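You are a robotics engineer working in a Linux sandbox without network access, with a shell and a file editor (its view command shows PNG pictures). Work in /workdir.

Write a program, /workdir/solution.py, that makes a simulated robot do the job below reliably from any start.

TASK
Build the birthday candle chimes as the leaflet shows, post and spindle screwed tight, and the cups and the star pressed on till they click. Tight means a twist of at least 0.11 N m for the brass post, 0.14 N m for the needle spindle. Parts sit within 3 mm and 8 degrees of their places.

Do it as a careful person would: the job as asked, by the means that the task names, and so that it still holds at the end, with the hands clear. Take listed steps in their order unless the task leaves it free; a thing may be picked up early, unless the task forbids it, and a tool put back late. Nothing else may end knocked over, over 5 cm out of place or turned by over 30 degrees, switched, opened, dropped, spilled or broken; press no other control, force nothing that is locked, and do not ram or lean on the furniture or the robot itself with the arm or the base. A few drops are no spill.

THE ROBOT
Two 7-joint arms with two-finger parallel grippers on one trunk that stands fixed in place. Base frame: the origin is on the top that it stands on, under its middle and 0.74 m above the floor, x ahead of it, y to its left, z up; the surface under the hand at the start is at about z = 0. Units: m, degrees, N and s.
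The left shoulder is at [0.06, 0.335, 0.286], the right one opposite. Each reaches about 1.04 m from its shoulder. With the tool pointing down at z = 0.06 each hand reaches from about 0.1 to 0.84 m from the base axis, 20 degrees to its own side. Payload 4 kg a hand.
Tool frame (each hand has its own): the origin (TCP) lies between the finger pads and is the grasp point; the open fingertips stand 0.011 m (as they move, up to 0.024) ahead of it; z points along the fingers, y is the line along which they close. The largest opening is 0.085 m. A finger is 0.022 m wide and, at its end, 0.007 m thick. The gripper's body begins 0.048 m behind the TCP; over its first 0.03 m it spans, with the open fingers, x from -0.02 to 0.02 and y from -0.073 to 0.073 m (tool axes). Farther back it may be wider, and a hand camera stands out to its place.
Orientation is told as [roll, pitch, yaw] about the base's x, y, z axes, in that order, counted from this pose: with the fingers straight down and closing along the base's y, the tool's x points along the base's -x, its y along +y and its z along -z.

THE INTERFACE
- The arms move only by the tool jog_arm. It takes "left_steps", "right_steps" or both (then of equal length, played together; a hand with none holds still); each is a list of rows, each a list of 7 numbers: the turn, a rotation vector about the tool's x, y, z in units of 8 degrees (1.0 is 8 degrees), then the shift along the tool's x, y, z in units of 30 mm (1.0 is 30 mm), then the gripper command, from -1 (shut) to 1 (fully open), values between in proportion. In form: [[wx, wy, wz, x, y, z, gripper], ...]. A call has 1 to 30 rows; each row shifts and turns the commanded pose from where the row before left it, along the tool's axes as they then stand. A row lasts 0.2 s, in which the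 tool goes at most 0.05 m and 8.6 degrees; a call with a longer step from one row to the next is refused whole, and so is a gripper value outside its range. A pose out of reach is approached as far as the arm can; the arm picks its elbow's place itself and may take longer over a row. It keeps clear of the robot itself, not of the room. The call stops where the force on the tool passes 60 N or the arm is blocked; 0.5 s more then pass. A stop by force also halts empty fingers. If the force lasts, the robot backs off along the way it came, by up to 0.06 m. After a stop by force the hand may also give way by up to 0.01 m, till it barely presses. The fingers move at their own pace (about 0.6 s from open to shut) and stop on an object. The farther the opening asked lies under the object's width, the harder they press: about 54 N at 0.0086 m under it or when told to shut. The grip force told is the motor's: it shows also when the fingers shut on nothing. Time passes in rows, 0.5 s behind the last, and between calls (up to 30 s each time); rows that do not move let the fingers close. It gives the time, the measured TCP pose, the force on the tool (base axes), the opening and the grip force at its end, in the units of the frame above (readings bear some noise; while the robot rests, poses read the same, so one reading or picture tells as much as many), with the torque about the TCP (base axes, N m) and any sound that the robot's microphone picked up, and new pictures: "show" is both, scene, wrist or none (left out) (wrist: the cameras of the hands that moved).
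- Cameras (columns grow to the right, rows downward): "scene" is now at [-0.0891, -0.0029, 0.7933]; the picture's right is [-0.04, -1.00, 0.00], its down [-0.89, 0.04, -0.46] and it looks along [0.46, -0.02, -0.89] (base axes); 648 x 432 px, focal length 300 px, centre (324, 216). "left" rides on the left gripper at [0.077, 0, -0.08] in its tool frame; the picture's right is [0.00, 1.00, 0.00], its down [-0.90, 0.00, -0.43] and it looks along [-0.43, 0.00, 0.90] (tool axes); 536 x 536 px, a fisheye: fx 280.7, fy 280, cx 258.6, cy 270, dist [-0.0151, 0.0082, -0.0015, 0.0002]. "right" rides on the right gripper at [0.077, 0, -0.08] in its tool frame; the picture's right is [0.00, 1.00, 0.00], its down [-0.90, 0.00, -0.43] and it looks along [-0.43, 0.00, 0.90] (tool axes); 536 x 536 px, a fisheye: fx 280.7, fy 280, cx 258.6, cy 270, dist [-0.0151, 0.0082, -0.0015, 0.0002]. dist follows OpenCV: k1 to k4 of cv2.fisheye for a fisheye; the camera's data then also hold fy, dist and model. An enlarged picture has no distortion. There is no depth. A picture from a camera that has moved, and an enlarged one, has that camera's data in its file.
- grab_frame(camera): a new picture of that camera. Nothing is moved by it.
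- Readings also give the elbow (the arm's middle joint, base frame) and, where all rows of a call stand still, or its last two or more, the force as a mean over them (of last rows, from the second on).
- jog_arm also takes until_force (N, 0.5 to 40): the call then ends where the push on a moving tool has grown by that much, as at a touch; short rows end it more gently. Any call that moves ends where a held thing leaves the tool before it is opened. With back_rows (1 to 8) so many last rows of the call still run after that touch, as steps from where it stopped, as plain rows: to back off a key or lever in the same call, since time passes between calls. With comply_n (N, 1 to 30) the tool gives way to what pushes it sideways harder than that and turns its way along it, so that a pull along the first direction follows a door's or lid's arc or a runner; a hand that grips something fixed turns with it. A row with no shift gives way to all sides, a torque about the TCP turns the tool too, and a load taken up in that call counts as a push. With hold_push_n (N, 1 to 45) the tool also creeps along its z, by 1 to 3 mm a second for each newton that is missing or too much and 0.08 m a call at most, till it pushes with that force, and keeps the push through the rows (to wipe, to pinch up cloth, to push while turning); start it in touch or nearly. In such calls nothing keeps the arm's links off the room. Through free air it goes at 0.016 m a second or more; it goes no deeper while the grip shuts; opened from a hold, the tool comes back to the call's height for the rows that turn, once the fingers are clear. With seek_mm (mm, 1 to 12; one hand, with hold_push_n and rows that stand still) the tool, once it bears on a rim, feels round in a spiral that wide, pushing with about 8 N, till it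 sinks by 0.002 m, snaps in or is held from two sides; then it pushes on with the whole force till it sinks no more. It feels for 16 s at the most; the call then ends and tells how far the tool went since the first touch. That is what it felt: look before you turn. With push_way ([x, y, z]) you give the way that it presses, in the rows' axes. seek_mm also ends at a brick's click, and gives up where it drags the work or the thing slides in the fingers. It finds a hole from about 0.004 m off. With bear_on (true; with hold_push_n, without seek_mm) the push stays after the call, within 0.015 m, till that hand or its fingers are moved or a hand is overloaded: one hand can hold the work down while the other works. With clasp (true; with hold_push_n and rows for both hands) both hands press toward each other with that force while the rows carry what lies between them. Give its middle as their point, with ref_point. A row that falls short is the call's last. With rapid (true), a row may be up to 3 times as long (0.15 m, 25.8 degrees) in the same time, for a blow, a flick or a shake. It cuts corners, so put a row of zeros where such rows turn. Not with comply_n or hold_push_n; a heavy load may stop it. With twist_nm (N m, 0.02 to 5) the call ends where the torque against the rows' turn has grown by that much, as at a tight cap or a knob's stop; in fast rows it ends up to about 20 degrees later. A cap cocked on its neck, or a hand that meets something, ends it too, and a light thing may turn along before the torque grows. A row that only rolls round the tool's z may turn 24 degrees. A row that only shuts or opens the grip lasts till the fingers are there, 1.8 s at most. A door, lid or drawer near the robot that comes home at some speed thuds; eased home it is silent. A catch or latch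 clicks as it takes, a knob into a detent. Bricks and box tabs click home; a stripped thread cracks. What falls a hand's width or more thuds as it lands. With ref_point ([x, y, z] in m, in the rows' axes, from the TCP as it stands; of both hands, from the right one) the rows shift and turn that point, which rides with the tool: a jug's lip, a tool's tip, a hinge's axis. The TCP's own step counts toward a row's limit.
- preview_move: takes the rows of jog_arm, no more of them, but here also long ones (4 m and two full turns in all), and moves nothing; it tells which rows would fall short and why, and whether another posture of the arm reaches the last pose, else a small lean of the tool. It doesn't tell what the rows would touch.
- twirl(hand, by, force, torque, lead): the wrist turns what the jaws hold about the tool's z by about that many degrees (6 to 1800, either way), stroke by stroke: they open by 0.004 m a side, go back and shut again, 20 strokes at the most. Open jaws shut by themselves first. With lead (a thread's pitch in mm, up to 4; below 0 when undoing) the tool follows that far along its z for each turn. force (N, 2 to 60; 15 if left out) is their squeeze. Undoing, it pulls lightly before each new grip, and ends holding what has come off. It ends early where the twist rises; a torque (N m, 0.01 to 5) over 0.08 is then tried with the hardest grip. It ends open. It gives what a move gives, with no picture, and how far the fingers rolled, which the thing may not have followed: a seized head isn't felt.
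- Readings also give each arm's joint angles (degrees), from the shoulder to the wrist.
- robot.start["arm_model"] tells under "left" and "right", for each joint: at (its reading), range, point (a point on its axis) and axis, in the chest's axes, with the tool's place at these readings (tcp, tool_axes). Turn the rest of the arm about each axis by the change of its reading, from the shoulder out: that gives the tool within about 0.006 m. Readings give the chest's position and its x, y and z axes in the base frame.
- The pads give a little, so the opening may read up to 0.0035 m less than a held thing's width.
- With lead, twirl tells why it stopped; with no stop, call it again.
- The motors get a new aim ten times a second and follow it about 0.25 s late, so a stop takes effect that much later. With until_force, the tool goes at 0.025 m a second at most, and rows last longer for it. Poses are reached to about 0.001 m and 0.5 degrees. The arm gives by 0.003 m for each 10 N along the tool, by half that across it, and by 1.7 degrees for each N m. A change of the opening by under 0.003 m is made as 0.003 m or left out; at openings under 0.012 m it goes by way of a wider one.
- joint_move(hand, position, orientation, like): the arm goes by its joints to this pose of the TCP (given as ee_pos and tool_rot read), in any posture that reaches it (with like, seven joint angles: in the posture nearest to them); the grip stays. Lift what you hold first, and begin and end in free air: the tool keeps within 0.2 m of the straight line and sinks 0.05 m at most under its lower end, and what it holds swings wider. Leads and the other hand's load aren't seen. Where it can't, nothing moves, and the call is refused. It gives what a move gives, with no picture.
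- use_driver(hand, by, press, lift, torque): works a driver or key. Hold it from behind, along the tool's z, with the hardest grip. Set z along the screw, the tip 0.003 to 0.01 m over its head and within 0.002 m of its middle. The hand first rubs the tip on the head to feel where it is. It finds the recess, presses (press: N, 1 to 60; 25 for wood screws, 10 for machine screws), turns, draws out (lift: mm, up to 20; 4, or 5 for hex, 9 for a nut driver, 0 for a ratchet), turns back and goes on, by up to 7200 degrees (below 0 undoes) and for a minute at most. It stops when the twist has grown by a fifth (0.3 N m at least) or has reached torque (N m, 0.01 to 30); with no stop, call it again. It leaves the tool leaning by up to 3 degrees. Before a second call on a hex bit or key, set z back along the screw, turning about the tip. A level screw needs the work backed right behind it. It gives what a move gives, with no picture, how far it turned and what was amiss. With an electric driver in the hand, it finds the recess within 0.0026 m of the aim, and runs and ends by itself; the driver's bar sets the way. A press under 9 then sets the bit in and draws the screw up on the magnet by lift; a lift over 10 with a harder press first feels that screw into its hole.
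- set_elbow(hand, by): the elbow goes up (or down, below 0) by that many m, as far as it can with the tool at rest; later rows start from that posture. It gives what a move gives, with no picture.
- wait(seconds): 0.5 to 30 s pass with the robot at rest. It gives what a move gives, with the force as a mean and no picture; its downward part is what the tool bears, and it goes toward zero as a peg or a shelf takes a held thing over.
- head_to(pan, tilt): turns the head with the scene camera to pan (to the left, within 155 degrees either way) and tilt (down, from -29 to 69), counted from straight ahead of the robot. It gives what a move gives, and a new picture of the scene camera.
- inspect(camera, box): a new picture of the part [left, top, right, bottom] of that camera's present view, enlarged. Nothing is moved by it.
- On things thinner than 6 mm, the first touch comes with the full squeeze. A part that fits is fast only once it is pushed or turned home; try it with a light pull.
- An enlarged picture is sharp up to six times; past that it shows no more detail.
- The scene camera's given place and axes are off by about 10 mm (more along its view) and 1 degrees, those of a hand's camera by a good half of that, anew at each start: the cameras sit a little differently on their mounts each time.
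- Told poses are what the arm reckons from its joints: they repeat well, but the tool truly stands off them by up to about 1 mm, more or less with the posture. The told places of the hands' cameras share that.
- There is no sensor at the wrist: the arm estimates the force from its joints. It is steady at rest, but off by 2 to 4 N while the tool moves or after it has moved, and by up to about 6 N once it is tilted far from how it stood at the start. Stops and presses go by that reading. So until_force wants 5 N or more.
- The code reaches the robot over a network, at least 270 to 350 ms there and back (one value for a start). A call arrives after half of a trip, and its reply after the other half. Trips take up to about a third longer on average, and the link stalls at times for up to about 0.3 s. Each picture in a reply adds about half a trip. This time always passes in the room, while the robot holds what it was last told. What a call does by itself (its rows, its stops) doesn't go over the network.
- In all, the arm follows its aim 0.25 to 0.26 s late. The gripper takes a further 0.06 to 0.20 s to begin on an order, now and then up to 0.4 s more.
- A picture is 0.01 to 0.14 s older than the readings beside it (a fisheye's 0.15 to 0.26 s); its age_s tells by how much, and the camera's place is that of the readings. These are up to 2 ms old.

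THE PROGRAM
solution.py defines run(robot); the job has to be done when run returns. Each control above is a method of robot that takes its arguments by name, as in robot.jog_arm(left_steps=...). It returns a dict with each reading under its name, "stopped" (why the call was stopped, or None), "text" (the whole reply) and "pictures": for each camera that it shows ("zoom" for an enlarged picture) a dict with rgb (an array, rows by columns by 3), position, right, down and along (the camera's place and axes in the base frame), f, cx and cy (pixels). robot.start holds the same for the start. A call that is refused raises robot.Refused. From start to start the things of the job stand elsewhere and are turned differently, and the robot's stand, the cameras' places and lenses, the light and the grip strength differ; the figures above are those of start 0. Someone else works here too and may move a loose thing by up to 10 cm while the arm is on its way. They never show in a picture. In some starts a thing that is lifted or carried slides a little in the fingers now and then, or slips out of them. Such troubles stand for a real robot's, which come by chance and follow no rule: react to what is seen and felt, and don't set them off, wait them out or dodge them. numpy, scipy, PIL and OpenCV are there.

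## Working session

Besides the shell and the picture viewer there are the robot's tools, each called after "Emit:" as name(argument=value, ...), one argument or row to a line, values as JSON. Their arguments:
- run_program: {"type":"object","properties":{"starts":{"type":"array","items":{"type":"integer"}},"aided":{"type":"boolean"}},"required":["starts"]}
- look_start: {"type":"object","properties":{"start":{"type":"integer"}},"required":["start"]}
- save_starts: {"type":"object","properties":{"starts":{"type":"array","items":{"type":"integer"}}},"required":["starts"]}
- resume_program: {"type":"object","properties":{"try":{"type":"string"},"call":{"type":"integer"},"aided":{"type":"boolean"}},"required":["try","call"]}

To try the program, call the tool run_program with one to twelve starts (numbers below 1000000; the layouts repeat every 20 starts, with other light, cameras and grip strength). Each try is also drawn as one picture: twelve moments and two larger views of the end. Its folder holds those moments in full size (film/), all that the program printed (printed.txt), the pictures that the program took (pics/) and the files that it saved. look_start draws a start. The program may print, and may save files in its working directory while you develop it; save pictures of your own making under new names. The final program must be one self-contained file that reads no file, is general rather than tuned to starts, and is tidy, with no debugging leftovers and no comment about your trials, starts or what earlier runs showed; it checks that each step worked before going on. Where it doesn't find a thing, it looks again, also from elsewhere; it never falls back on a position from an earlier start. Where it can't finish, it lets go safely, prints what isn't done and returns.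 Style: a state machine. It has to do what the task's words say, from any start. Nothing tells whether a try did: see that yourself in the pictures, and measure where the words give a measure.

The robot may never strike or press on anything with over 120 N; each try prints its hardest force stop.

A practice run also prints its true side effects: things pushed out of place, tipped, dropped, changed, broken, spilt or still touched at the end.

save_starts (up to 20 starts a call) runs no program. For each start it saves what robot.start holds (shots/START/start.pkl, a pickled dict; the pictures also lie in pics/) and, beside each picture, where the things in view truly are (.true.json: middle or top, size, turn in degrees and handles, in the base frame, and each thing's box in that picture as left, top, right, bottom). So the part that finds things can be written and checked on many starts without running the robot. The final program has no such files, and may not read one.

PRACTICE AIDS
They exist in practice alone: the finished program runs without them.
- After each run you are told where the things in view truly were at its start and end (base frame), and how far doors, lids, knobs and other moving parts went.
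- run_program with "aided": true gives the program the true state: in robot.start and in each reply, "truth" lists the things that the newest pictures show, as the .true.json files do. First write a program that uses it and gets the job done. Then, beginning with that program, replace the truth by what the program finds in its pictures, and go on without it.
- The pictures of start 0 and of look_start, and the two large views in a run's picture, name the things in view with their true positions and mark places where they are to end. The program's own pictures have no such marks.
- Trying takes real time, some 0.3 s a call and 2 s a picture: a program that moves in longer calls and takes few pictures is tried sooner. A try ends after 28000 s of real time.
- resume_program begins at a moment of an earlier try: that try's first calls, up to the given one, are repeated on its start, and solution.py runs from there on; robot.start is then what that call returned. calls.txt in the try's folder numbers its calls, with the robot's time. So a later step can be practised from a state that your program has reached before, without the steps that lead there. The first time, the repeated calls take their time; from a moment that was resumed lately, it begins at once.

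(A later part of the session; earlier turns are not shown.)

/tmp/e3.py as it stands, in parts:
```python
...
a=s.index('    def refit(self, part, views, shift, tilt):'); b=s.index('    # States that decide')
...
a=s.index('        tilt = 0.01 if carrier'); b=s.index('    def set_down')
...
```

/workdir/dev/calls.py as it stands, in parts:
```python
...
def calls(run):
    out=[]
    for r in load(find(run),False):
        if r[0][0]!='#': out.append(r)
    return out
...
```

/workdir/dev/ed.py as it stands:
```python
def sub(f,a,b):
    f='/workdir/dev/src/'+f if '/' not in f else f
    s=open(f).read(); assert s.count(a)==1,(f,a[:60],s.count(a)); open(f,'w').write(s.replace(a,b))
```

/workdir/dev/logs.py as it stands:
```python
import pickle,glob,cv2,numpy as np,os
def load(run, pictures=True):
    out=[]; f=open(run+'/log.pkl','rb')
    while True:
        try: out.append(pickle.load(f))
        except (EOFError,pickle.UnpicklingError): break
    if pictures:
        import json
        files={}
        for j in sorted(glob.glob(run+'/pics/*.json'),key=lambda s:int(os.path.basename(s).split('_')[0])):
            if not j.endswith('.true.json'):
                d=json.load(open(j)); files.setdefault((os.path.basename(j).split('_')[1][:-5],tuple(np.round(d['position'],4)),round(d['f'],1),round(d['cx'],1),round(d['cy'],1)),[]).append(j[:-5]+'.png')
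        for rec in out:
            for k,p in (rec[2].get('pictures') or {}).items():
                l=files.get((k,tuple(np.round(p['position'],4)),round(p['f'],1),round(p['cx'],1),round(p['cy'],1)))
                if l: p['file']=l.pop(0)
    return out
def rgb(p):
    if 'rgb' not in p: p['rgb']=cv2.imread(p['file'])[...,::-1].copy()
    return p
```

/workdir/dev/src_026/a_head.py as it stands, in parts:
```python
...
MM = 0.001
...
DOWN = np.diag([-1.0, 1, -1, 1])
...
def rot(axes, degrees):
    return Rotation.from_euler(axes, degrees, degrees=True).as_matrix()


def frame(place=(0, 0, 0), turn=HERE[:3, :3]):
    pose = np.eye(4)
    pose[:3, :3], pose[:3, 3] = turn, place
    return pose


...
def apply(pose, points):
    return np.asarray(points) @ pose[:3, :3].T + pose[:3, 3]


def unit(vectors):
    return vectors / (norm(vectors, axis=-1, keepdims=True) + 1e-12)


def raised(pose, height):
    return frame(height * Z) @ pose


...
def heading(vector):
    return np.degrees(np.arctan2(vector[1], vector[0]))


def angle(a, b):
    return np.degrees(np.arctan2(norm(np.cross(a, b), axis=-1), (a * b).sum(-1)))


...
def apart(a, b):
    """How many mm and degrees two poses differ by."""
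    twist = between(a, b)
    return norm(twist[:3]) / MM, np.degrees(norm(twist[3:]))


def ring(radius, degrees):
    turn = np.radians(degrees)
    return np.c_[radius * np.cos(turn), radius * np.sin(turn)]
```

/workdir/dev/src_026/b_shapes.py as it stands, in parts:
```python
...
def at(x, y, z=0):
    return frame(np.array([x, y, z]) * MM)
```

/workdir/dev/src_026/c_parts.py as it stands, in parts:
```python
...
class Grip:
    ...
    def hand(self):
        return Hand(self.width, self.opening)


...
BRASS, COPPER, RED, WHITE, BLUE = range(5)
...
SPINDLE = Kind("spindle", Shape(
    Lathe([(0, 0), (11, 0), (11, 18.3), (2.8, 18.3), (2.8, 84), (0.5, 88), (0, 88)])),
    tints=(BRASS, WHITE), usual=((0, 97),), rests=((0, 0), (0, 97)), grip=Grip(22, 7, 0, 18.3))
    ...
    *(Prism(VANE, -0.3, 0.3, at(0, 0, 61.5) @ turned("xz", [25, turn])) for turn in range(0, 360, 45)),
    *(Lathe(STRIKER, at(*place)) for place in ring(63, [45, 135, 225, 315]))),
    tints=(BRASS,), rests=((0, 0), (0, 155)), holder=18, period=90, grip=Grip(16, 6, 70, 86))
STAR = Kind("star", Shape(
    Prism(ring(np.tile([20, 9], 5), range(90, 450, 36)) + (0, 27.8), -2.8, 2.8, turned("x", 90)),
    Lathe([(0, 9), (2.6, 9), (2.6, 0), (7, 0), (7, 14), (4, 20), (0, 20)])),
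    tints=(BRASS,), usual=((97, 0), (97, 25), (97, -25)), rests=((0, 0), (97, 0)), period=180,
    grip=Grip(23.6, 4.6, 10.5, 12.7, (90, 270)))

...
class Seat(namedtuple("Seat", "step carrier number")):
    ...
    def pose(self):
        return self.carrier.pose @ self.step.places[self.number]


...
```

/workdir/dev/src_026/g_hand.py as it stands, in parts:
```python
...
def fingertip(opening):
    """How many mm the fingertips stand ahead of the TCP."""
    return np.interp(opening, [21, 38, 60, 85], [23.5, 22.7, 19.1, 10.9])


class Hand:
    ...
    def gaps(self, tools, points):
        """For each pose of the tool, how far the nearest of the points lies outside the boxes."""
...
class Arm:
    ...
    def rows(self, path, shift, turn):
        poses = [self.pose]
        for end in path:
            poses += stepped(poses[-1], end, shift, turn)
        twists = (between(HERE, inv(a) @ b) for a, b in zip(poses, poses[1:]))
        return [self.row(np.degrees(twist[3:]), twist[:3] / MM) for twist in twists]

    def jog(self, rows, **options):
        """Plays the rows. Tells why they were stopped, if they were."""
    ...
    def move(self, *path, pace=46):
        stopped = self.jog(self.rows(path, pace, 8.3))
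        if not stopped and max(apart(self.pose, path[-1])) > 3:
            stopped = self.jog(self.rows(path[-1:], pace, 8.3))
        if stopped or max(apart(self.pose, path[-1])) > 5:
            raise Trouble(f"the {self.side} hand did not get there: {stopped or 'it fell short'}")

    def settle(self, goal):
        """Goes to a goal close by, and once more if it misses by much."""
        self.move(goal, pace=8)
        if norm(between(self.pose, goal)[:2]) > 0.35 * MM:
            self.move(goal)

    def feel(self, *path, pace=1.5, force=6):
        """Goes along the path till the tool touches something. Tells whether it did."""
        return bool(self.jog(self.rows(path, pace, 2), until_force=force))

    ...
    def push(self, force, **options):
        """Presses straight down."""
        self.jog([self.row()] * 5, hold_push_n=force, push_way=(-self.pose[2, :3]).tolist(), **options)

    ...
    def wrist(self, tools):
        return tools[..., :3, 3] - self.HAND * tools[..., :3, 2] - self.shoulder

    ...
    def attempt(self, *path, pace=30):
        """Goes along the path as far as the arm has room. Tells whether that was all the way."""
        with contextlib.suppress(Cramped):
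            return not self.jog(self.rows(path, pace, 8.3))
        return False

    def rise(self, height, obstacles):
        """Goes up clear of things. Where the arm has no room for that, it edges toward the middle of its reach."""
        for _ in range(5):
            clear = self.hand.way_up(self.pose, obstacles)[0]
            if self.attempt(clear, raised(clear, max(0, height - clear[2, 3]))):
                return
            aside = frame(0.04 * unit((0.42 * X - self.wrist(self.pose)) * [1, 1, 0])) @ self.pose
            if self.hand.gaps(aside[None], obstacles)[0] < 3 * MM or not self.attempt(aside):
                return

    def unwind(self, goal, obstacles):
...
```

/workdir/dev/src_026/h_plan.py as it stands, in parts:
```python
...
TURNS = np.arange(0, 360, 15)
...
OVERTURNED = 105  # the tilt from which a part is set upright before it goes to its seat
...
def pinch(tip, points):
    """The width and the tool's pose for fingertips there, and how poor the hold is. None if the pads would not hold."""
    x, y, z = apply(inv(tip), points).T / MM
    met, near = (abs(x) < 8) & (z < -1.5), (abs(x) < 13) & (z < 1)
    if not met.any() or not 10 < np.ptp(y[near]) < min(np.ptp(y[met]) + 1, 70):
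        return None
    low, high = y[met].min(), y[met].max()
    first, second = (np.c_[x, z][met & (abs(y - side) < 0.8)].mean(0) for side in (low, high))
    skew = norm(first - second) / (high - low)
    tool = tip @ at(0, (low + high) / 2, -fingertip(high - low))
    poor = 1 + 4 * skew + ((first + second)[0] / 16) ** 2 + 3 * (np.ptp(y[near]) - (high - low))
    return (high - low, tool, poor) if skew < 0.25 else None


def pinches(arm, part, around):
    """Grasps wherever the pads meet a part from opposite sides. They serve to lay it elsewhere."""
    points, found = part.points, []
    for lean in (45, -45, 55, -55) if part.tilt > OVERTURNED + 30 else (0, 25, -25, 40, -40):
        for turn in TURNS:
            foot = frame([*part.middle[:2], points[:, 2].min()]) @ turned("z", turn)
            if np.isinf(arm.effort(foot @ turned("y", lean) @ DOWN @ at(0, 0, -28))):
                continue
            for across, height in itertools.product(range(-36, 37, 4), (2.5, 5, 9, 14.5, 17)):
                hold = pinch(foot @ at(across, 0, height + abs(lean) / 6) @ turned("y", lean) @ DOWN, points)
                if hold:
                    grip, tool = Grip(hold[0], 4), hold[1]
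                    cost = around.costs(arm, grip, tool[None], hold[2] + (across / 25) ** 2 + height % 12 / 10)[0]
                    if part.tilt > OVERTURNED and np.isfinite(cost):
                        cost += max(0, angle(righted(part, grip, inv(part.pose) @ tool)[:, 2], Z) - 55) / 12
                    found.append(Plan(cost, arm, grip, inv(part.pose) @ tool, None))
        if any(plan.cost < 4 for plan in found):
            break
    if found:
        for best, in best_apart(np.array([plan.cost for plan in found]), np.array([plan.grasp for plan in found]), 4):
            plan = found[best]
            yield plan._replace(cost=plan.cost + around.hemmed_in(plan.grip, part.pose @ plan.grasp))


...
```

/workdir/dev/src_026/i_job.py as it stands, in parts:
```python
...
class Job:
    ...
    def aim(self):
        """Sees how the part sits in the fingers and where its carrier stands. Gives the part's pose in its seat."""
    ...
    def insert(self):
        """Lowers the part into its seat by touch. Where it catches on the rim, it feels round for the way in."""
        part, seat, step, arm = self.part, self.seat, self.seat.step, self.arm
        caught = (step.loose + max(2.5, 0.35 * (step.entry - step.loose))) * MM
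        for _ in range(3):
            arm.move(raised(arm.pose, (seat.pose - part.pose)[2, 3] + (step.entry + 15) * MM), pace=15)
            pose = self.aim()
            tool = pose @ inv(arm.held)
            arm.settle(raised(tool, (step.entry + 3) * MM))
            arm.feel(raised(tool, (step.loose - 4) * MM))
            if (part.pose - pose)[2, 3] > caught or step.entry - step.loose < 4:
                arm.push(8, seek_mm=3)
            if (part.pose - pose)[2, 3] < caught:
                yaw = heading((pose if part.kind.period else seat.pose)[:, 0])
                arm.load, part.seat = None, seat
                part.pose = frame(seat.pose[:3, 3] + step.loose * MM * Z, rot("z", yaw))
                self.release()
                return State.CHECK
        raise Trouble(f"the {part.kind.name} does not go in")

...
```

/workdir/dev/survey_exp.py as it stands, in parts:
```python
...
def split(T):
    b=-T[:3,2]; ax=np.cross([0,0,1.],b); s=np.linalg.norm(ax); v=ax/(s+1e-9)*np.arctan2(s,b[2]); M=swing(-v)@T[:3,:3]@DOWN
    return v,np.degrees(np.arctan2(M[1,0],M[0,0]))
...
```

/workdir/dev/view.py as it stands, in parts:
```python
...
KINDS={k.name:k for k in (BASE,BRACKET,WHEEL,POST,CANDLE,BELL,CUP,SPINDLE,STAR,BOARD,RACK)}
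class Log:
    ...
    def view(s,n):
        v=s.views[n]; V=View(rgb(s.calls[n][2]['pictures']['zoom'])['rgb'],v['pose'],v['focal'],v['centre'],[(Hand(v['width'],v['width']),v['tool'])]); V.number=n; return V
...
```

```bash
cd /workdir && export OMP_NUM_THREADS=1; grep -h TROUBLE runs/02[2-6]_*/trace.txt | sed -E 's/^ *[0-9]+ #[0-9]+ *[lr] ([a-z_]+) +([a-z]*).*TROUBLE/\1 \2:/' | sed -E 's/[0-9]+/N/g' | sort | uniq -c | sort -rn | head -50; python3 - <<'EOF'
exec(open('/workdir/dev/view.py').read().split("if __name__")[0])
for d in sorted(glob.glob('/workdir/runs/02[256]_*')):
    run=os.path.basename(d); L=Log(run)
    for k,s in enumerate(L.states):
        if s['name']=='pick':
            sn=L.states[k-1]['snap']; ch=sn['chosen']
            if ch[3] is None: print(run,s['calls'][0],sn['things'][sn['part']][0],'pinch' if ch[1][3]==0 else 'grip','w%.0f'%ch[1][0],'cost %.1f'%ch[0],s['result'][:40],'|',L.states[k+1]['result'][:40])
EOF
```

```text
     21 carry candle: the candle has left the fingers
     15 review star: the left hand cannot rise
     14 carry cup: the cup has left the fingers
      8 plan candle: there is no way to grasp the candle
      8 carry spindle: the spindle has left the fingers
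      8 carry bell: the bell has left the fingers
      5 plan bell: there is no way to grasp the bell
      5 approach cup: the cup is no longer there
      4 carry post: the post has left the fingers
      4 carry bracket: the bracket has left the fingers
      3 pick star: the fingers closed to N mm instead of N mm
      3 pick cup: the cup has left the fingers
      3 carry wheel: the wheel has left the fingers
      3 approach star: the left hand did not get there: stopped in row N (left hand): the force on the tool passed its limit at N N (the readings are from after the stop); the commanded pose is now the measured one
      2 set_down star: the star has left the fingers
      2 plan star: there is no way to grasp the star
      2 find star: no star lies where one was expected
      2 find spindle: no spindle lies where one was expected
      2 find bell: no bell lies where one was expected
      2 approach star: the star is no longer there
      2 approach spindle: the right hand did not get there: stopped in row N (right hand): the force on the tool passed its limit at N N (the readings are from after the stop); the commanded pose is now the measured one
      2 approach bell: the bell is no longer there
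      1 pick wheel: the wheel has left the fingers
      1 pick star: the star has left the fingers
      1 pick post: the post has left the fingers
      1 pick bracket: the bracket has left the fingers
      1 pick bell: the fingers closed to N mm instead of N mm
      1 pick bell: the bell has left the fingers
      1 insert star: the star has left the fingers
      1 insert candle: the candle does not go in
      1 insert bell: the bell does not go in
      1 drag spindle: the left arm finds no way there
      1 carry star: the star has left the fingers
      1 approach wheel: the wheel is no longer there
022_start21 647 star grip w0 cost 3.2 TROUBLE the star has left the fingers | State.REVIEW
022_start21 666 star grip w0 cost 3.3 State.SET_DOWN | State.REVIEW
022_start22 463 spindle grip w0 cost 1.9 State.SET_DOWN | State.REVIEW
022_start22 759 star grip w10 cost 1.5 State.SET_DOWN | State.REVIEW
022_start23 175 cup grip w14 cost 2.0 State.SET_DOWN | State.REVIEW
022_start23 328 cup grip w14 cost 0.8 State.SET_DOWN | State.REVIEW
022_start23 523 spindle grip w0 cost 0.0 State.SET_DOWN | State.REVIEW
022_start29 458 spindle grip w0 cost 0.1 State.SET_DOWN | State.REVIEW
022_start30 461 spindle grip w0 cost 0.9 State.SET_DOWN | State.REVIEW
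022_start30 712 star grip w0 cost 5.6 State.SET_DOWN | State.REVIEW
022_start32 637 star grip w0 cost 3.0 State.SET_DOWN | State.REVIEW
022_start35 640 star grip w0 cost 4.6 State.SET_DOWN | TROUBLE the star has left the fingers
022_start36 628 star grip w0 cost 4.3 State.SET_DOWN | State.REVIEW
022_start37 449 spindle grip w0 cost 2.1 State.SET_DOWN | State.REVIEW
022_start37 659 star grip w0 cost 3.7 State.SET_DOWN | TROUBLE the star has left the fingers
022_start39 450 spindle grip w0 cost 0.0 State.SET_DOWN | State.REVIEW
022_start39 676 star grip w0 cost 3.1 State.SET_DOWN | State.REVIEW
025_start41 753 star pinch w42 cost 3.0 TROUBLE the fingers closed to 37 mm inst | State.REVIEW
025_start41 775 star pinch w43 cost 2.2 State.SET_DOWN | State.REVIEW
025_start42 236 cup grip w20 cost 0.1 State.SET_DOWN | State.REVIEW
025_start42 328 cup grip w20 cost 0.7 State.SET_DOWN | State.REVIEW
025_start42 569 candle grip w13 cost 0.3 State.SET_DOWN | State.REVIEW
025_start42 658 spindle grip w22 cost 1.9 State.SET_DOWN | State.REVIEW
025_start42 681 spindle grip w22 cost 0.0 State.SET_DOWN | State.REVIEW
025_start42 908 star grip w24 cost 1.6 State.SET_DOWN | State.REVIEW
025_start43 292 cup grip w20 cost 0.9 State.SET_DOWN | State.REVIEW
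025_start44 417 candle grip w13 cost 0.4 State.SET_DOWN | State.REVIEW
025_start44 544 candle pinch w12 cost 2.3 State.SET_DOWN | State.REVIEW
025_start45 522 spindle grip w22 cost 3.6 State.SET_DOWN | State.REVIEW
025_start46 532 spindle grip w22 cost 0.4 State.SET_DOWN | State.REVIEW
025_start46 767 star pinch w38 cost 2.0 State.SET_DOWN | State.REVIEW
025_start47 263 cup grip w20 cost 0.1 State.SET_DOWN | State.REVIEW
025_start47 284 cup grip w20 cost 0.1 State.SET_DOWN | State.REVIEW
025_start47 305 cup grip w20 cost 0.1 State.SET_DOWN | State.REVIEW
025_start48 517 spindle pinch w28 cost 3.6 State.SET_DOWN | State.REVIEW
025_start48 810 star grip w24 cost 1.8 State.SET_DOWN | State.REVIEW
025_start48 831 star grip w24 cost 1.7 State.SET_DOWN | State.REVIEW
025_start49 260 cup grip w20 cost 0.1 State.SET_DOWN | State.REVIEW
025_start49 281 cup grip w20 cost 0.1 State.SET_DOWN | State.REVIEW
025_start49 301 cup grip w20 cost 0.1 State.SET_DOWN | State.REVIEW
025_start49 323 cup grip w20 cost 0.1 State.SET_DOWN | State.REVIEW
025_start49 344 cup grip w20 cost 0.1 State.SET_DOWN | State.REVIEW
025_start49 365 cup grip w20 cost 0.1 State.SET_DOWN | State.REVIEW
025_start49 386 cup grip w20 cost 0.1 State.SET_DOWN | State.REVIEW
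025_start49 408 cup grip w20 cost 0.1 State.SET_DOWN | State.REVIEW
025_start49 428 cup grip w20 cost 0.1 State.SET_DOWN | State.REVIEW
025_start49 450 cup grip w20 cost 0.1 State.SET_DOWN | State.REVIEW
025_start50 365 cup pinch w34 cost 3.8 State.SET_DOWN | State.REVIEW
025_start50 595 spindle grip w22 cost 1.4 State.SET_DOWN | State.REVIEW
025_start50 772 bell pinch w36 cost 3.8 State.SET_DOWN | State.REVIEW
025_start50 848 star pinch w23 cost 5.5 TROUBLE the fingers closed to 19 mm inst | State.REVIEW
025_start50 867 star pinch w43 cost 6.4 State.SET_DOWN | State.REVIEW
025_start51 474 spindle grip w22 cost 0.8 State.SET_DOWN | State.REVIEW
025_start51 528 spindle grip w22 cost 0.0 State.SET_DOWN | State.REVIEW
025_start51 853 star grip w24 cost 1.6 State.SET_DOWN | State.REVIEW
026_start53 484 candle pinch w13 cost 7.1 State.SET_DOWN | State.REVIEW
026_start53 787 star pinch w49 cost 1.9 State.SET_DOWN | State.REVIEW
026_start54 343 candle grip w13 cost 1.2 State.SET_DOWN | State.REVIEW
026_start54 713 star pinch w38 cost 1.7 State.SET_DOWN | State.REVIEW
026_start55 424 candle grip w13 cost 0.4 State.SET_DOWN | State.REVIEW
026_start55 706 star pinch w13 cost 6.4 State.SET_DOWN | State.REVIEW
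026_start57 101 post grip w22 cost 0.1 State.SET_DOWN | State.REVIEW
026_start57 149 post pinch w32 cost 5.6 State.SET_DOWN | State.REVIEW
026_start57 549 spindle grip w22 cost 3.4 State.SET_DOWN | State.REVIEW
026_start57 769 star pinch w47 cost 4.0 TROUBLE the fingers closed to 44 mm inst | State.REVIEW
026_start58 430 candle pinch w13 cost 2.4 State.SET_DOWN | State.REVIEW
026_start58 714 star pinch w38 cost 4.6 State.SET_DOWN | State.REVIEW
026_start59 489 spindle grip w22 cost 0.0 State.SET_DOWN | State.REVIEW
026_start59 813 bell pinch w36 cost 3.2 TROUBLE the fingers closed to 32 mm inst | State.REVIEW
026_start60 638 bell pinch w36 cost 4.0 State.SET_DOWN | State.REVIEW
026_start63 298 cup pinch w36 cost 4.1 State.SET_DOWN | State.REVIEW
026_start63 520 spindle grip w22 cost 0.0 State.SET_DOWN | State.REVIEW
026_start65 349 candle pinch w13 cost 2.6 State.SET_DOWN | State.REVIEW
026_start69 490 spindle grip w22 cost 0.1 State.SET_DOWN | State.REVIEW
```

```bash
cd /workdir && export OMP_NUM_THREADS=1; cat > dev/pinches.py <<'EOF'
exec(open('/workdir/dev/view.py').read().split("if __name__")[0])
for d in sorted(sum((glob.glob(f'/workdir/runs/{a}_*') for a in sys.argv[1:]),[])):
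    run=os.path.basename(d); L=Log(run)
    for k,s in enumerate(L.states):
        if s['name']=='pick':
            sn=L.states[k-1]['snap']; ch=sn['chosen']; name,pose=sn['things'][sn['part']][:2]
            if ch[3] is None and ch[1][3]==0 and ch[1][0]>0 or run[:3]=='022' and ch[3] is None and name=='star':
                h=('left','right')[sn['arm']]; calls=L.calls[s['calls'][0]+1:s['calls'][1]+1]
                i=next(i for i,(_,a,r) in enumerate(calls) if len(a.get(h+'_steps',[]))==1 and not any(a[h+'_steps'][0][:6])); r=calls[i][2]
                tool=frame(r[h+'_ee_pos'],rot('xyz',r[h+'_tool_rot']))@DOWN; w=r[h+'_width']*1e3
                p=apply(inv(tool),apply(pose,KINDS[name].shape.points))/MM; p[:,2]-=fingertip(w); x,y,z=p.T; met=(abs(x)<11)&(z<0)
                c=[p[met&(abs(y-e)<0.8)] for e in (y[met].min(),y[met].max())]
                tr=lambda r:[(t['centre'],t['yaw'],t['tilt']) for t in r.get('truth') or [] if name in t['name'] and norm(np.array(t['centre'])[:2]-pose[:2,3])<0.05]
                n0=s['calls'][0]; 
                print(run,n0,name,'w%.1f->%.1f/%.0f'%(np.ptp(y[met]),w,r[h+'_finger_force']),'lean %.0f'%angle(tool[:3,2],-Z),' '.join('x[%.0f %.0f] z[%.1f %.1f]'%(q[:,0].min(),q[:,0].max(),q[:,2].min(),q[:,2].max()) for q in c),'yc %.1f'%((y[met].min()+y[met].max())/2),s['result'][6:20],L.states[k+1]['result'][6:20],[t[1:] for t in tr(L.calls[n0][2])+tr(r)])
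EOF
python3 dev/pinches.py 022 025 026
```

```text
022_start21 647 star w41.7->41.1/16 lean 40 x[5 7] z[-2.6 -1.5] x[1 2] z[-2.3 -1.8] yc 0.3 E the star has REVIEW [(-60.0, 97), (-61.0, 96)]
022_start21 666 star w38.0->38.1/23 lean 24 x[7 8] z[-2.9 -1.7] x[5 5] z[-2.0 -0.8] yc 0.8 SET_DOWN REVIEW [(-88.0, 97), (-88.0, 97)]
022_start22 759 star w23.5->23.5/23 lean 7 x[4 6] z[-4.6 -0.4] x[4 6] z[-4.6 -0.4] yc -0.1 SET_DOWN REVIEW [(131.0, 97), (131.0, 97)]
022_start30 712 star w23.2->23.2/27 lean 41 x[-11 -2] z[-6.0 -0.5] x[-8 -7] z[-2.6 -1.4] yc -0.1 SET_DOWN REVIEW [(-127.0, 97), (-127.0, 97)]
022_start32 637 star w42.8->42.2/18 lean 25 x[-1 -0] z[-2.3 -1.1] x[1 2] z[-2.2 -1.8] yc 0.6 SET_DOWN REVIEW [(-141.0, 97), (-141.0, 96)]
022_start35 640 star w13.4->13.2/14 lean 25 x[-5 -4] z[-1.7 -0.5] x[-6 -5] z[-2.7 -1.5] yc 0.5 SET_DOWN E the star has [(17.0, 110), (13.0, 106)]
022_start36 628 star w47.1->46.7/17 lean 25 x[-3 0] z[-4.8 -2.2] x[8 11] z[-11.2 -8.3] yc 0.2 SET_DOWN REVIEW [(53.0, 85), (53.0, 85)]
022_start37 659 star w47.6->47.2/17 lean 1 x[-8 -8] z[-3.4 -2.0] x[1 3] z[-6.5 -2.3] yc -0.7 SET_DOWN E the star has [(-161.0, 97), (-161.0, 96)]
022_start39 676 star w23.2->23.2/19 lean 25 x[-6 6] z[-6.1 -0.5] x[-2 -0] z[-2.4 -1.2] yc 0.8 SET_DOWN REVIEW [(-118.0, 97), (-117.0, 97)]
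025_start41 753 star w41.6->36.9/0 lean 40 x[6 8] z[-2.6 -1.5] x[1 5] z[-2.3 -0.3] yc 0.1 E the fingers  REVIEW [(-60.0, 97), (-78.0, 97)]
025_start41 775 star w42.7->42.3/23 lean 1 x[-1 -1] z[-1.9 -1.9] x[2 2] z[-3.4 -2.0] yc -0.3 SET_DOWN REVIEW [(-78.0, 97), (-78.0, 97)]
025_start44 544 candle w12.6->12.9/22 lean 1 x[-11 9] z[-4.5 -0.5] x[-11 9] z[-4.5 -0.4] yc -0.7 SET_DOWN REVIEW [(-106.0, 90), (-104.0, 90)]
025_start46 767 star w38.1->38.0/18 lean 2 x[3 3] z[-4.4 -0.2] x[3 3] z[-4.5 -0.3] yc -0.9 SET_DOWN REVIEW [(65.0, 97), (65.0, 96)]
025_start48 517 spindle w28.1->28.1/16 lean 40 x[-0 6] z[-5.6 -0.3] x[5 8] z[-6.7 -4.1] yc -0.3 SET_DOWN REVIEW [(116.0, 97), (120.0, 96)]
025_start50 365 cup w34.2->33.6/17 lean 1 x[-8 -2] z[-12.4 -6.0] x[0 3] z[-8.8 -5.6] yc 0.3 SET_DOWN REVIEW [(18.0, 122), (19.0, 122)]
025_start50 772 bell w36.3->36.0/19 lean 44 x[-9 -0] z[-7.2 -0.9] x[-11 -2] z[-7.4 -1.7] yc 0.5 SET_DOWN REVIEW [(-134.0, 152), (-135.0, 152)]
025_start50 848 star w23.0->19.2/0 lean 41 x[-8 -5] z[-3.3 -1.5] x[-8 -7] z[-1.7 -0.5] yc 0.3 E the fingers  REVIEW [(-127.0, 97), (-120.0, 97)]
025_start50 867 star w42.4->42.0/18 lean 25 x[6 8] z[-2.7 -1.5] x[1 5] z[-3.5 -0.4] yc -0.9 SET_DOWN REVIEW [(-120.0, 97), (-120.0, 97)]
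026_start53 484 candle w13.5->13.6/16 lean 1 x[2 10] z[-5.8 -1.8] x[-4 3] z[-5.9 -1.9] yc 0.8 SET_DOWN REVIEW [(35.0, 90), (33.0, 90)]
026_start53 787 star w48.6->48.0/17 lean 1 x[-2 -2] z[-3.6 -2.2] x[-4 5] z[-6.1 -0.2] yc 0.3 SET_DOWN REVIEW [(5.0, 97), (5.0, 96)]
026_start54 713 star w38.0->38.1/25 lean 1 x[-3 -3] z[-3.5 -2.1] x[-2 -2] z[-3.6 -2.2] yc -0.5 SET_DOWN REVIEW [(71.0, 97), (71.0, 96)]
026_start55 706 star w13.4->14.1/26 lean 27 x[-5 -3] z[-2.2 -1.0] x[-9 -4] z[-3.3 -0.3] yc -0.0 SET_DOWN REVIEW [(17.0, 110), (17.0, 110)]
026_start57 149 post w32.5->32.8/24 lean 25 x[3 6] z[-5.9 -2.7] x[7 11] z[-8.5 -1.6] yc -0.1 SET_DOWN REVIEW [(120.0, 90), (120.0, 90)]
026_start57 769 star w47.5->44.0/0 lean 1 x[-7 -7] z[-4.6 -0.4] x[2 4] z[-7.7 -3.5] yc -0.4 E the fingers  REVIEW [(-161.0, 97), (-152.0, 97)]
026_start58 430 candle w12.8->12.5/17 lean 3 x[-10 10] z[-3.9 -3.8] x[-10 10] z[-3.9 -3.8] yc -0.1 SET_DOWN REVIEW [(-77.0, 90), (-75.0, 90)]
026_start58 714 star w38.1->38.1/17 lean 0 x[-6 -3] z[-10.4 -5.4] x[-9 -6] z[-10.5 -5.5] yc 0.8 SET_DOWN REVIEW [(-62.0, 112), (-63.0, 112)]
026_start59 813 bell w35.8->32.4/1 lean 25 x[-2 2] z[-3.4 -1.6] x[-2 3] z[-3.2 -0.2] yc 0.1 E the fingers  REVIEW [(2.0, 152), (2.0, 151)]
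026_start60 638 bell w35.8->35.6/19 lean 55 x[0 2] z[-2.8 -1.7] x[0 2] z[-3.0 -1.9] yc 0.2 SET_DOWN REVIEW [(27.0, 180), (27.0, 180)]
026_start63 298 cup w36.0->35.2/20 lean 45 x[-2 4] z[-14.6 -7.8] x[-2 4] z[-14.5 -7.8] yc 0.2 SET_DOWN REVIEW [(32.0, 180), (32.0, 180)]
026_start65 349 candle w13.1->12.0/20 lean 1 x[-7 9] z[-3.1 -3.1] x[-11 9] z[-3.1 -3.1] yc 0.6 SET_DOWN REVIEW [(-88.0, 90), (-90.0, 90)]
```

```bash
cd /workdir && cat dev/build.py dev/ed.py dev/hard.py; sed -n 765,775p runs/026_start57/calls.txt | cut -c1-150; sed -n 780,786p runs/026_start63/calls.txt | cut -c1-150
```

```text
"""build.py [dev TROUBLES UNTIL [RUN STATE_INDEX]]"""
import sys,glob,pickle,zlib,base64; sys.path.insert(0,'/workdir/dev')
src=''.join(open(f).read() for f in sorted(glob.glob('/workdir/dev/src/*.py')))
a=sys.argv[1:]
if a:
    resume=None
    if len(a)>3:
        from logs import load
        S=[r[2] for r in load(glob.glob(f'/workdir/runs/{a[3]}*')[0],False) if r[0]=='#state']
        k=max(i for i,s in enumerate(S) if s['calls'][1]<=int(a[4])); snap=S[k]['snap']; snap['cards']=[s['snap']['cards'] for s in S[:k+1] if s['snap']['cards'] is not None][-1]
        nxt=a[5] if len(a)>5 else S[k]['result'].split('.')[1] if S[k]['result'].startswith('State') else 'RECOVER'
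        resume=base64.b64encode(zlib.compress(pickle.dumps((snap,nxt)))).decode(); print('resume after',S[k]['name'],S[k]['calls'],'->',nxt)
    src+=open('/workdir/dev/harness.py').read()+f'_TROUBLES, _UNTIL, _RESUME, _DROPS = {a[1]}, {a[2]}, {resume!r}, {__import__("os").environ.get("DROPS",0)}\n'
open('/workdir/solution.py','w').write(src); compile(src,'solution.py','exec'); print(len(src.splitlines()),'lines')
def sub(f,a,b):
    f='/workdir/dev/src/'+f if '/' not in f else f
    s=open(f).read(); assert s.count(a)==1,(f,a[:60],s.count(a)); open(f,'w').write(s.replace(a,b))
exec(open('/workdir/dev/view.py').read().split("if __name__")[0])
import time
for a in sys.argv[1:]:
    run,n=a.split(':'); L=Log(run); n=int(n); job=L.job(n); part=job.part; t=time.time()
    print(run,n,L.state(n)['name'],part.kind.name,np.round(part.middle*1e3),'tilt %.0f'%angle(part.pose[:3,2],Z),'base',np.round(job.base.middle*1e3))
    for k,p in enumerate(job.options(job.around(part))):
        tool=part.pose@p.grasp
        print('   ',p.arm.side,'%.1f'%p.cost,'relay' if p.place is None else 'direct','w %.0f'%p.grip.width,'lean %.0f'%angle(tool[:3,2],-Z),'yaw %.0f'%lean_and_yaw(tool)[1],'strain %.1f'%p.arm.strain(tool))
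        if k>6: break
    print('   %.0fs'%(time.time()-t))
765 1546.3 s preview_move
766 1546.7 s preview_move
767 1554.3 s jog_arm
768 1557.9 s jog_arm
769 1558.2 s inspect
770 1563.0 s jog_arm
771 1564.4 s jog_arm
772 1566.2 s wait
773 1567.8 s jog_arm
774 1568.8 s preview_move
775 1569.1 s preview_move
780 1519.5 s jog_arm
781 1519.9 s preview_move
782 1526.2 s jog_arm
783 1526.7 s inspect
784 1528.6 s jog_arm
785 1528.9 s inspect
786 1529.7 s inspect
```

```bash
cd /workdir && export OMP_NUM_THREADS=1; python3 - <<'EOF'
exec(open('/workdir/dev/ed.py').read())
sub('g_hand.py','''        with contextlib.suppress(Cramped):
            return not self.jog(self.rows(path, pace, 8.3))
        return False
''','''        with contextlib.suppress(Cramped):
            self.jog(self.rows(path, pace, 8.3))
        return apart(self.pose, path[-1])[0] < 8
''')
sub('g_hand.py','''            aside = frame(0.04 * unit((0.42 * X - self.wrist(self.pose)) * [1, 1, 0])) @ self.pose
            if self.hand.gaps(aside[None], obstacles)[0] < 3 * MM or not self.attempt(aside):
                return
''','''            ways = heading(0.42 * X - self.wrist(self.pose)) + np.array([0, 25, -25, 50, -50, 75, -75])
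            asides = np.array([frame([*step, 0]) @ self.pose for step in ring(0.04, ways)])
            if not any(self.attempt(aside) for aside in asides[self.hand.gaps(asides, obstacles) > 6 * MM][:1]):
                return
''')
sub('i_job.py','''        """Lowers the part into its seat by touch. Where it catches on the rim, it feels round for the way in."""
        part, seat, step, arm = self.part, self.seat, self.seat.step, self.arm
        caught = (step.loose + max(2.5, 0.35 * (step.entry - step.loose))) * MM
        for _ in range(3):
            arm.move(raised(arm.pose, (seat.pose - part.pose)[2, 3] + (step.entry + 15) * MM), pace=15)
            pose = self.aim()
            tool = pose @ inv(arm.held)
            arm.settle(raised(tool, (step.entry + 3) * MM))
            arm.feel(raised(tool, (step.loose - 4) * MM))
            if (part.pose - pose)[2, 3] > caught or step.entry - step.loose < 4:
                arm.push(8, seek_mm=3)
''','''        """Lowers the part into its seat by touch.

        Where it catches on the rim, it feels round for the way in; all but the star, which would tip out of the
        fingers. Further tries aim a little farther and nearer, as distance is what the camera tells worst.
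        """
        part, seat, step, arm = self.part, self.seat, self.seat.step, self.arm
        caught = (step.loose + max(2.5, 0.35 * (step.entry - step.loose))) * MM
        for farther in 0, 1.3, -1.3, 2.5:
            arm.move(raised(arm.pose, (seat.pose - part.pose)[2, 3] + (step.entry + 15) * MM), pace=15)
            pose = self.aim()
            tool = frame(farther * MM * np.cross(arm.pose[:3, 1], Z)) @ pose @ inv(arm.held)
            arm.settle(raised(tool, (step.entry + 3) * MM))
            arm.feel(raised(tool, (step.loose - 4) * MM))
            if part.kind is SPINDLE or part.kind is not STAR and (part.pose - pose)[2, 3] > caught:
                arm.push(8, seek_mm=3)
''')
sub('c_parts.py','ring(63, [45, 135, 225, 315])','ring(69, [45, 135, 225, 315])')
sub('c_parts.py','''    tints=(BRASS,), usual=((97, 0), (97, 25), (97, -25)), rests=((0, 0), (97, 0)), period=180,
    grip''','''    tints=(BRASS,), usual=((97, 0), (97, 25), (97, -25)), rests=((0, 0), (97, 0), (0, 72), (0, 144)), period=180,
    grip''')
sub('h_plan.py','''    first, second = (np.c_[x, z][met & (abs(y - side) < 0.8)].mean(0) for side in (low, high))
    skew = norm(first - second) / (high - low)
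    tool = tip @ at(0, (low + high) / 2, -fingertip(high - low))
    poor = 1 + 4 * skew + ((first + second)[0] / 16) ** 2 + 3 * (np.ptp(y[near]) - (high - low))
''','''    contacts = [np.c_[x, z][met & (abs(y - side) < 0.8)] for side in (low, high)]
    first, second = (contact.mean(0) for contact in contacts)
    skew, depth = norm(first - second) / (high - low), min(-contact[:, 1].min() for contact in contacts)
    tool = tip @ at(0, (low + high) / 2, -fingertip(high - low))
    poor = 3 / depth + 6 * skew + ((first + second)[0] / 16) ** 2 + 3 * (np.ptp(y[near]) - (high - low))
''')
sub('h_plan.py','''    points, found = part.points, []
    for lean in (45, -45, 55, -55) if part.tilt > OVERTURNED + 30 else (0, 25, -25, 40, -40):
        for turn in TURNS:
''','''    points, span, found = part.points, int(part.kind.shape.radius / MM / 3) + 3, []
    for lean in (45, -45, 55, -55) * bool(part.tilt > OVERTURNED + 30) + (0, 25, -25, 40, -40):
        for turn in TURNS + heading(part.pose[:, 2]):
''')
sub('h_plan.py','itertools.product(range(-36, 37, 4), (2.5, 5, 9, 14.5, 17))','itertools.product(3 * np.arange(-span, span + 1), (2.5, 5, 9, 14.5, 17))')
EOF
python3 dev/build.py; python3 dev/hard.py 026_start57:758 026_start56:429 026_start59:662 025_start41:745 025_start50:840 026_start55:700 026_start58:708 2>&1 | cut -c1-140
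```

```text
1956 lines
026_start57 758 plan star [ 205. -324.    6.] tilt 96 base [ 280. -171.   19.]
    left 3.8 relay w 48 lean 0 yaw 5 strain 1.0
    left 3.8 relay w 48 lean 0 yaw -175 strain 1.0
    left 4.5 relay w 24 lean 0 yaw 140 strain 1.1
    left 4.9 relay w 24 lean 0 yaw -40 strain 1.6
    right 6.8 relay w 23 lean 40 yaw 155 strain 0.0
   3s
026_start56 429 recover candle [282. 167.   7.] tilt 90 base [269.  40.  19.]
    right 5.3 relay w 12 lean 0 yaw -166 strain 0.0
    right 5.3 relay w 12 lean 0 yaw 14 strain 0.0
    left 6.6 relay w 12 lean 0 yaw -166 strain 2.7
    left 6.6 relay w 12 lean 0 yaw 14 strain 2.7
    right 7.3 relay w 12 lean 25 yaw -166 strain 0.9
    right 7.3 relay w 12 lean 25 yaw 14 strain 0.9
   10s
026_start59 662 recover bell [ 288. -146.   12.] tilt 152 base [349. -65.  19.]
    left 5.1 relay w 36 lean 25 yaw 39 strain 0.6
    left 6.0 relay w 36 lean 25 yaw -141 strain 0.7
    left 6.1 relay w 37 lean 25 yaw 69 strain 0.0
    left 6.5 relay w 37 lean 0 yaw 24 strain 0.0
    right 8.9 relay w 37 lean 0 yaw 24 strain 2.8
   35s
025_start41 745 find star [ 208. -277.    6.] tilt 97 base [ 385. -151.   19.]
    left 2.4 relay w 43 lean 0 yaw 90 strain 0.3
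    left 2.4 relay w 43 lean 0 yaw 150 strain 0.3
    left 2.6 relay w 43 lean 0 yaw -30 strain 0.5
    right 3.7 relay w 43 lean 25 yaw 150 strain 0.7
    left 3.3 relay w 48 lean 0 yaw 120 strain 0.4
    right 5.3 relay w 43 lean 25 yaw -90 strain 1.8
    right 6.5 relay w 23 lean 25 yaw 180 strain 0.9
   3s
025_start50 840 find star [ 198. -532.    6.] tilt 95 base [ 237. -101.   19.]
    left 5.1 relay w 42 lean 40 yaw 83 strain 0.7
    left 5.7 relay w 42 lean 40 yaw -97 strain 1.1
    right 7.9 relay w 48 lean 25 yaw -142 strain 1.0
    right 8.1 relay w 24 lean 25 yaw 173 strain 0.0
    right 11.0 relay w 24 lean 25 yaw 143 strain 0.0
    right 11.7 relay w 48 lean 25 yaw 38 strain 0.3
   3s
026_start55 700 plan star [ 267. -399.   11.] tilt 111 base [252.  25.  19.]
    left 4.6 relay w 38 lean 25 yaw 83 strain 0.0
    left 5.4 relay w 13 lean 25 yaw 113 strain 0.3
    right 7.9 relay w 24 lean 26 yaw 110 strain 1.8
    left 7.3 relay w 38 lean 25 yaw -97 strain 0.4
    right 8.3 relay w 38 lean 40 yaw -97 strain 0.7
    right 8.6 relay w 38 lean 25 yaw 83 strain 0.5
    right 9.7 relay w 13 lean 25 yaw 113 strain 0.0
    left 8.8 relay w 13 lean 40 yaw -67 strain 1.3
   5s
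026_start58 708 find star [ 143. -220.   13.] tilt 115 base [382. 161.  19.]
    left 4.1 relay w 24 lean 0 yaw 37 strain 0.9
    left 4.5 relay w 38 lean 0 yaw 7 strain 1.3
    left 5.3 relay w 24 lean 0 yaw -143 strain 1.0
    left 5.4 relay w 23 lean 0 yaw 172 strain 1.9
    right 5.5 relay w 13 lean 25 yaw -143 strain 0.1
    right 8.0 relay w 38 lean 25 yaw -173 strain 1.8
   8s
```

```bash
cd /workdir && python3 dev/build.py dev 8 3000 026_start63 783
```

```text
resume after carry (780, 783) -> INSERT
2047 lines
```

Emit:
resume_program(
  try="026_start63",
  call=783,
  aided=true,
)

```text
start 63: the program ran to its end; ended at 1593 s after 40 calls; force stops 0; side effects: none; picture: runs/027_start63/film.png
truly, at the start (base frame, m): blue chime base middle [0.211, 0.054, 0.019], turned 87.0 degrees; red chime candle middle [0.33, 0.4, 0.051], turned -112.0 degrees; red chime candle middle [0.308, 0.344, 0.051], turned -112.0 degrees; red chime candle middle [0.286, 0.288, 0.051], turned -112.0 degrees; red chime candle middle [0.264, 0.233, 0.051], turned -112.0 degrees; steel bell bracket middle [0.267, -0.176, 0.039], turned -98.0 degrees; copper bell middle [0.224, -0.334, 0.022], turned 9.0 degrees; copper bell middle [0.417, -0.176, 0.022], turned -155.0 degrees; brass vane wheel middle [0.44, -0.333, 0.053], turned 98.0 degrees; brass candle cup middle [0.45, 0.141, 0.017], turned 121.0 degrees; brass candle cup middle [0.161, 0.332, 0.015], turned -101.0 degrees; brass candle cup middle [0.43, 0.304, 0.017], turned 169.0 degrees; brass candle cup middle [0.428, 0.396, 0.017], turned 89.0 degrees; brass post middle [0.358, -0.143, 0.061], turned -98.0 degrees; needle spindle middle [0.383, 0.117, 0.008], turned 77.0 degrees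; yellow star middle [0.157, -0.297, 0.006], turned 162.0 degrees
truly, at the end (base frame, m): blue chime base middle [0.21, 0.053, 0.019], turned 86.0 degrees; red chime candle middle [0.171, 0.098, 0.071], turned 153.0 degrees; red chime candle middle [0.255, 0.093, 0.071], turned -177.0 degrees; red chime candle middle [0.165, 0.014, 0.071], turned 169.0 degrees; red chime candle middle [0.249, 0.008, 0.071], turned -158.0 degrees; steel bell bracket middle [0.21, 0.053, 0.123], turned -92.0 degrees; copper bell middle [0.209, 0.009, 0.124], turned 22.0 degrees; copper bell middle [0.211, 0.097, 0.124], turned -125.0 degrees; brass vane wheel middle [0.21, 0.053, 0.175], turned 178.0 degrees; brass candle cup middle [0.17, 0.098, 0.03], turned 31.0 degrees; brass candle cup middle [0.249, 0.008, 0.03], turned -89.0 degrees; brass candle cup middle [0.165, 0.014, 0.03], turned 75.0 degrees; brass candle cup middle [0.255, 0.093, 0.03], turned 10.0 degrees; brass post middle [0.21, 0.053, 0.075], turned -71.0 degrees; needle spindle middle [0.21, 0.053, 0.158], turned -49.0 degrees; yellow star middle [0.21, 0.052, 0.238], turned -92.0 degrees
end 1593s pos1 cup4 can4 bra1 spi1 bel2 whe1 sta1
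```

```bash
cd /workdir && cat runs/027_start63/trace.txt | cut -c1-150; python3 dev/calls.py 027_start63 1 22 | cut -c1-260;  python3 dev/build.py dev 8 3000 026_start57 757
```

```text
 1528 #0   l insert   star     cpu 2.4 whe0.21 whe0.19 sta0.84 sta0.84 whe0.62 whe0.29 whe0.28 -> CHECK
 1548 #14  l check    star     cpu 0.6 sta0.83 sta0.82 sta0.81 -> CHOOSE
 1548 #15  l choose   star     cpu 0.0  -> PRESS
 1548 #15  l press    star     cpu 0.9 sta0.81 sta0.81 sta0.81 -> CHOOSE
 1569 #26  l choose   star     cpu 0.0  -> INSPECT
 1569 #26  l inspect  star     cpu 5.3 can0.69 can0.00 can0.70 can0.82 can0.72 bel0.81 bel0.79 -> FINISH
 1584 #35  l finish   star     cpu 0.2  -> DONE
1 jog_arm l 1r d=[8.3 -0.0 4.8] w=[0.0 0.0 -0.0] g19.0  t1530 p=[232.3 52.8 251.7] r=[0.0 -59.9 178.7] F=[-2.5 1.4 0.7] Tz=0.15 w23.6/25
2 inspect l 
3 inspect l 
4 jog_arm l 2r d=[13.8 0.7 4.3] w=[0.3 -2.6 -0.8] g19.0  t1534 p=[234.8 51.5 237.2] r=[-1.0 -62.4 179.9] F=[-3.0 2.6 1.9] Tz=0.23 w23.6/25
5 jog_arm l 1r d=[-0.0 -0.6 -0.6] w=[0.3 -0.1 -0.2] g19.0  t1535 p=[235.8 52.8 237.2] r=[-2.1 -62.3 -179.1] F=[-2.5 1.8 0.8] Tz=0.14 w23.6/25
6 jog_arm l 10r d=[11.9 0.9 6.7] w=[0.1 -0.2 0.3] g19.0 {until_force: 6} t1537 p=[234.3 52.6 234.6] r=[-2.0 -62.5 -179.2] F=[-1.2 -0.1 0.6] Tz=0.0 w23.6/25 STOP stopped in row 5 (left hand): the force on the tool changed by as much
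7 jog_arm l 2r d=[-13.4 -0.2 -7.0] w=[-0.0 0.0 -0.0] g19.0  t1538 p=[235.6 52.4 250.2] r=[-2.0 -62.4 -179.2] F=[-1.8 0.9 -1.9] Tz=-0.04 w23.6/25
8 inspect l 
9 inspect l 
10 jog_arm l 2r d=[9.1 0.6 8.1] w=[0.2 1.8 -0.3] g19.0  t1541 p=[232.0 51.8 237.8] r=[-2.6 -60.6 -178.9] F=[-0.7 1.9 0.6] Tz=0.1 w23.6/25
11 jog_arm l 1r d=[-0.1 -0.3 -0.9] w=[-0.1 0.0 -0.1] g19.0  t1542 p=[233.3 51.9 239.1] r=[-2.6 -60.6 -178.9] F=[-1.6 2.4 0.3] Tz=0.18 w23.6/25
12 jog_arm l 10r d=[12.6 0.1 7.7] w=[-0.1 0.0 -0.1] g19.0 {until_force: 6} t1545 p=[232.7 51.9 229.1] r=[-2.6 -60.7 -178.9] F=[-0.8 1.8 2.1] Tz=0.3 w23.6/25 STOP stopped in row 9 (left hand): the force on the tool changed by as much
13 jog_arm l 1r d=[0.0 0.0 0.0] w=[0.0 0.0 0.0] g32.6  t1546 p=[232.7 51.9 229.0] r=[-2.6 -60.7 -178.9] F=[-0.7 1.9 0.6] Tz=0.31 w33.2/0
14 jog_arm l 3r d=[-0.0 0.0 -35.0] w=[-0.0 0.0 -0.0] g32.6  t1548 p=[263.4 51.9 246.2] r=[-2.6 -60.6 -178.9] F=[-3.0 0.8 -0.2] Tz=0.08 w33.2/0
15 inspect l 
16 jog_arm l 1r d=[0.0 0.0 0.0] w=[0.0 0.0 0.0] g20.6  t1550 p=[263.1 51.8 246.2] r=[-2.6 -60.7 -179.0] F=[-2.8 0.5 0.0] Tz=0.04 w20.0/0
17 preview l 9r d=[-114.3 -0.1 40.6] w=[38.1 39.6 90.4] g20.6 every row is in reach
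18 jog_arm l 20r d=[-116.3 4.2 39.9] w=[38.1 39.6 90.4] g20.6  t1556 p=[211.2 52.5 294.9] r=[0.3 -0.2 89.2] F=[0.3 -0.3 0.4] Tz=0.05 w20.0/0
19 inspect l 
20 jog_arm l 15r d=[0.0 0.9 34.9] w=[0.3 0.2 0.3] g20.6 {until_force: 8} t1560 p=[210.2 52.6 259.1] r=[-0.1 0.3 88.8] F=[0.2 0.1 1.2] Tz=0.01 w20.0/0
21 jog_arm l 1r d=[0.0 0.0 0.0] w=[0.0 0.0 0.0] g0.0  t1562 p=[210.3 52.4 259.4] r=[-0.2 0.4 88.8] F=[0.3 0.2 1.3] Tz=0.0 w6.0/51
22 jog_arm l 5r d=[0.0 0.0 0.0] w=[0.0 0.0 0.0] g0.0 {hold_push_n: 12} t1564 p=[210.3 51.8 258.2] r=[-0.2 0.3 88.8] F=[-1.3 2.6 13.2] Tz=0.17 w6.0/51 heard: snap
resume after find (752, 757) -> PLAN
2047 lines
```

Emit:
resume_program(
  try="026_start57",
  call=757,
  aided=true,
)

```text
start 57: the program ran to its end; ended at 1863 s after 144 calls; force stops 0; side effects: none; picture: runs/028_start57/film.png
truly, at the start (base frame, m): blue chime base middle [0.282, -0.17, 0.019], turned -84.0 degrees; red chime candle middle [0.203, 0.179, 0.051], turned -68.0 degrees; red chime candle middle [0.226, 0.123, 0.051], turned -68.0 degrees; red chime candle middle [0.249, 0.068, 0.051], turned -68.0 degrees; red chime candle middle [0.272, 0.012, 0.051], turned -68.0 degrees; steel bell bracket middle [0.256, -0.368, 0.039], turned -89.0 degrees; copper bell middle [0.173, -0.405, 0.01], turned 150.0 degrees; copper bell middle [0.273, -0.609, 0.01], turned 32.0 degrees; brass vane wheel middle [0.392, -0.546, 0.053], turned 172.0 degrees; brass candle cup middle [0.424, 0.156, 0.017], turned -98.0 degrees; brass candle cup middle [0.337, 0.283, 0.017], turned -89.0 degrees; brass candle cup middle [0.435, 0.084, 0.017], turned 120.0 degrees; brass candle cup middle [0.455, -0.039, 0.017], turned -144.0 degrees; brass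 post middle [0.34, -0.322, 0.061], turned -89.0 degrees; needle spindle middle [0.447, -0.283, 0.015], turned 26.0 degrees; yellow star middle [0.209, -0.327, 0.01], turned 175.0 degrees
truly, at the end (base frame, m): blue chime base middle [0.279, -0.171, 0.019], turned -85.0 degrees; red chime candle middle [0.24, -0.217, 0.071], turned -80.0 degrees; red chime candle middle [0.234, -0.131, 0.071], turned -93.0 degrees; red chime candle middle [0.325, -0.21, 0.071], turned -108.0 degrees; red chime candle middle [0.319, -0.125, 0.071], turned -94.0 degrees; steel bell bracket middle [0.28, -0.171, 0.123], turned -85.0 degrees; copper bell middle [0.277, -0.128, 0.124], turned 170.0 degrees; copper bell middle [0.284, -0.215, 0.124], turned 112.0 degrees; brass vane wheel middle [0.28, -0.171, 0.175], turned 3.0 degrees; brass candle cup middle [0.234, -0.132, 0.03], turned -93.0 degrees; brass candle cup middle [0.24, -0.216, 0.03], turned 172.0 degrees; brass candle cup middle [0.325, -0.21, 0.03], turned 113.0 degrees; brass candle cup middle [0.318, -0.125, 0.03], turned -156.0 degrees; brass post middle [0.279, -0.171, 0.075], turned -12.0 degrees; needle spindle middle [0.279, -0.171, 0.158], turned -173.0 degrees; yellow star middle [0.28, -0.171, 0.238], turned -86.0 degrees
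set_down: the star has left the fingers
pick: the right arm has no room to go on
carry: the star has left the fingers
end 1863s pos1 cup4 can4 bra1 spi1 bel2 whe1 sta1
```

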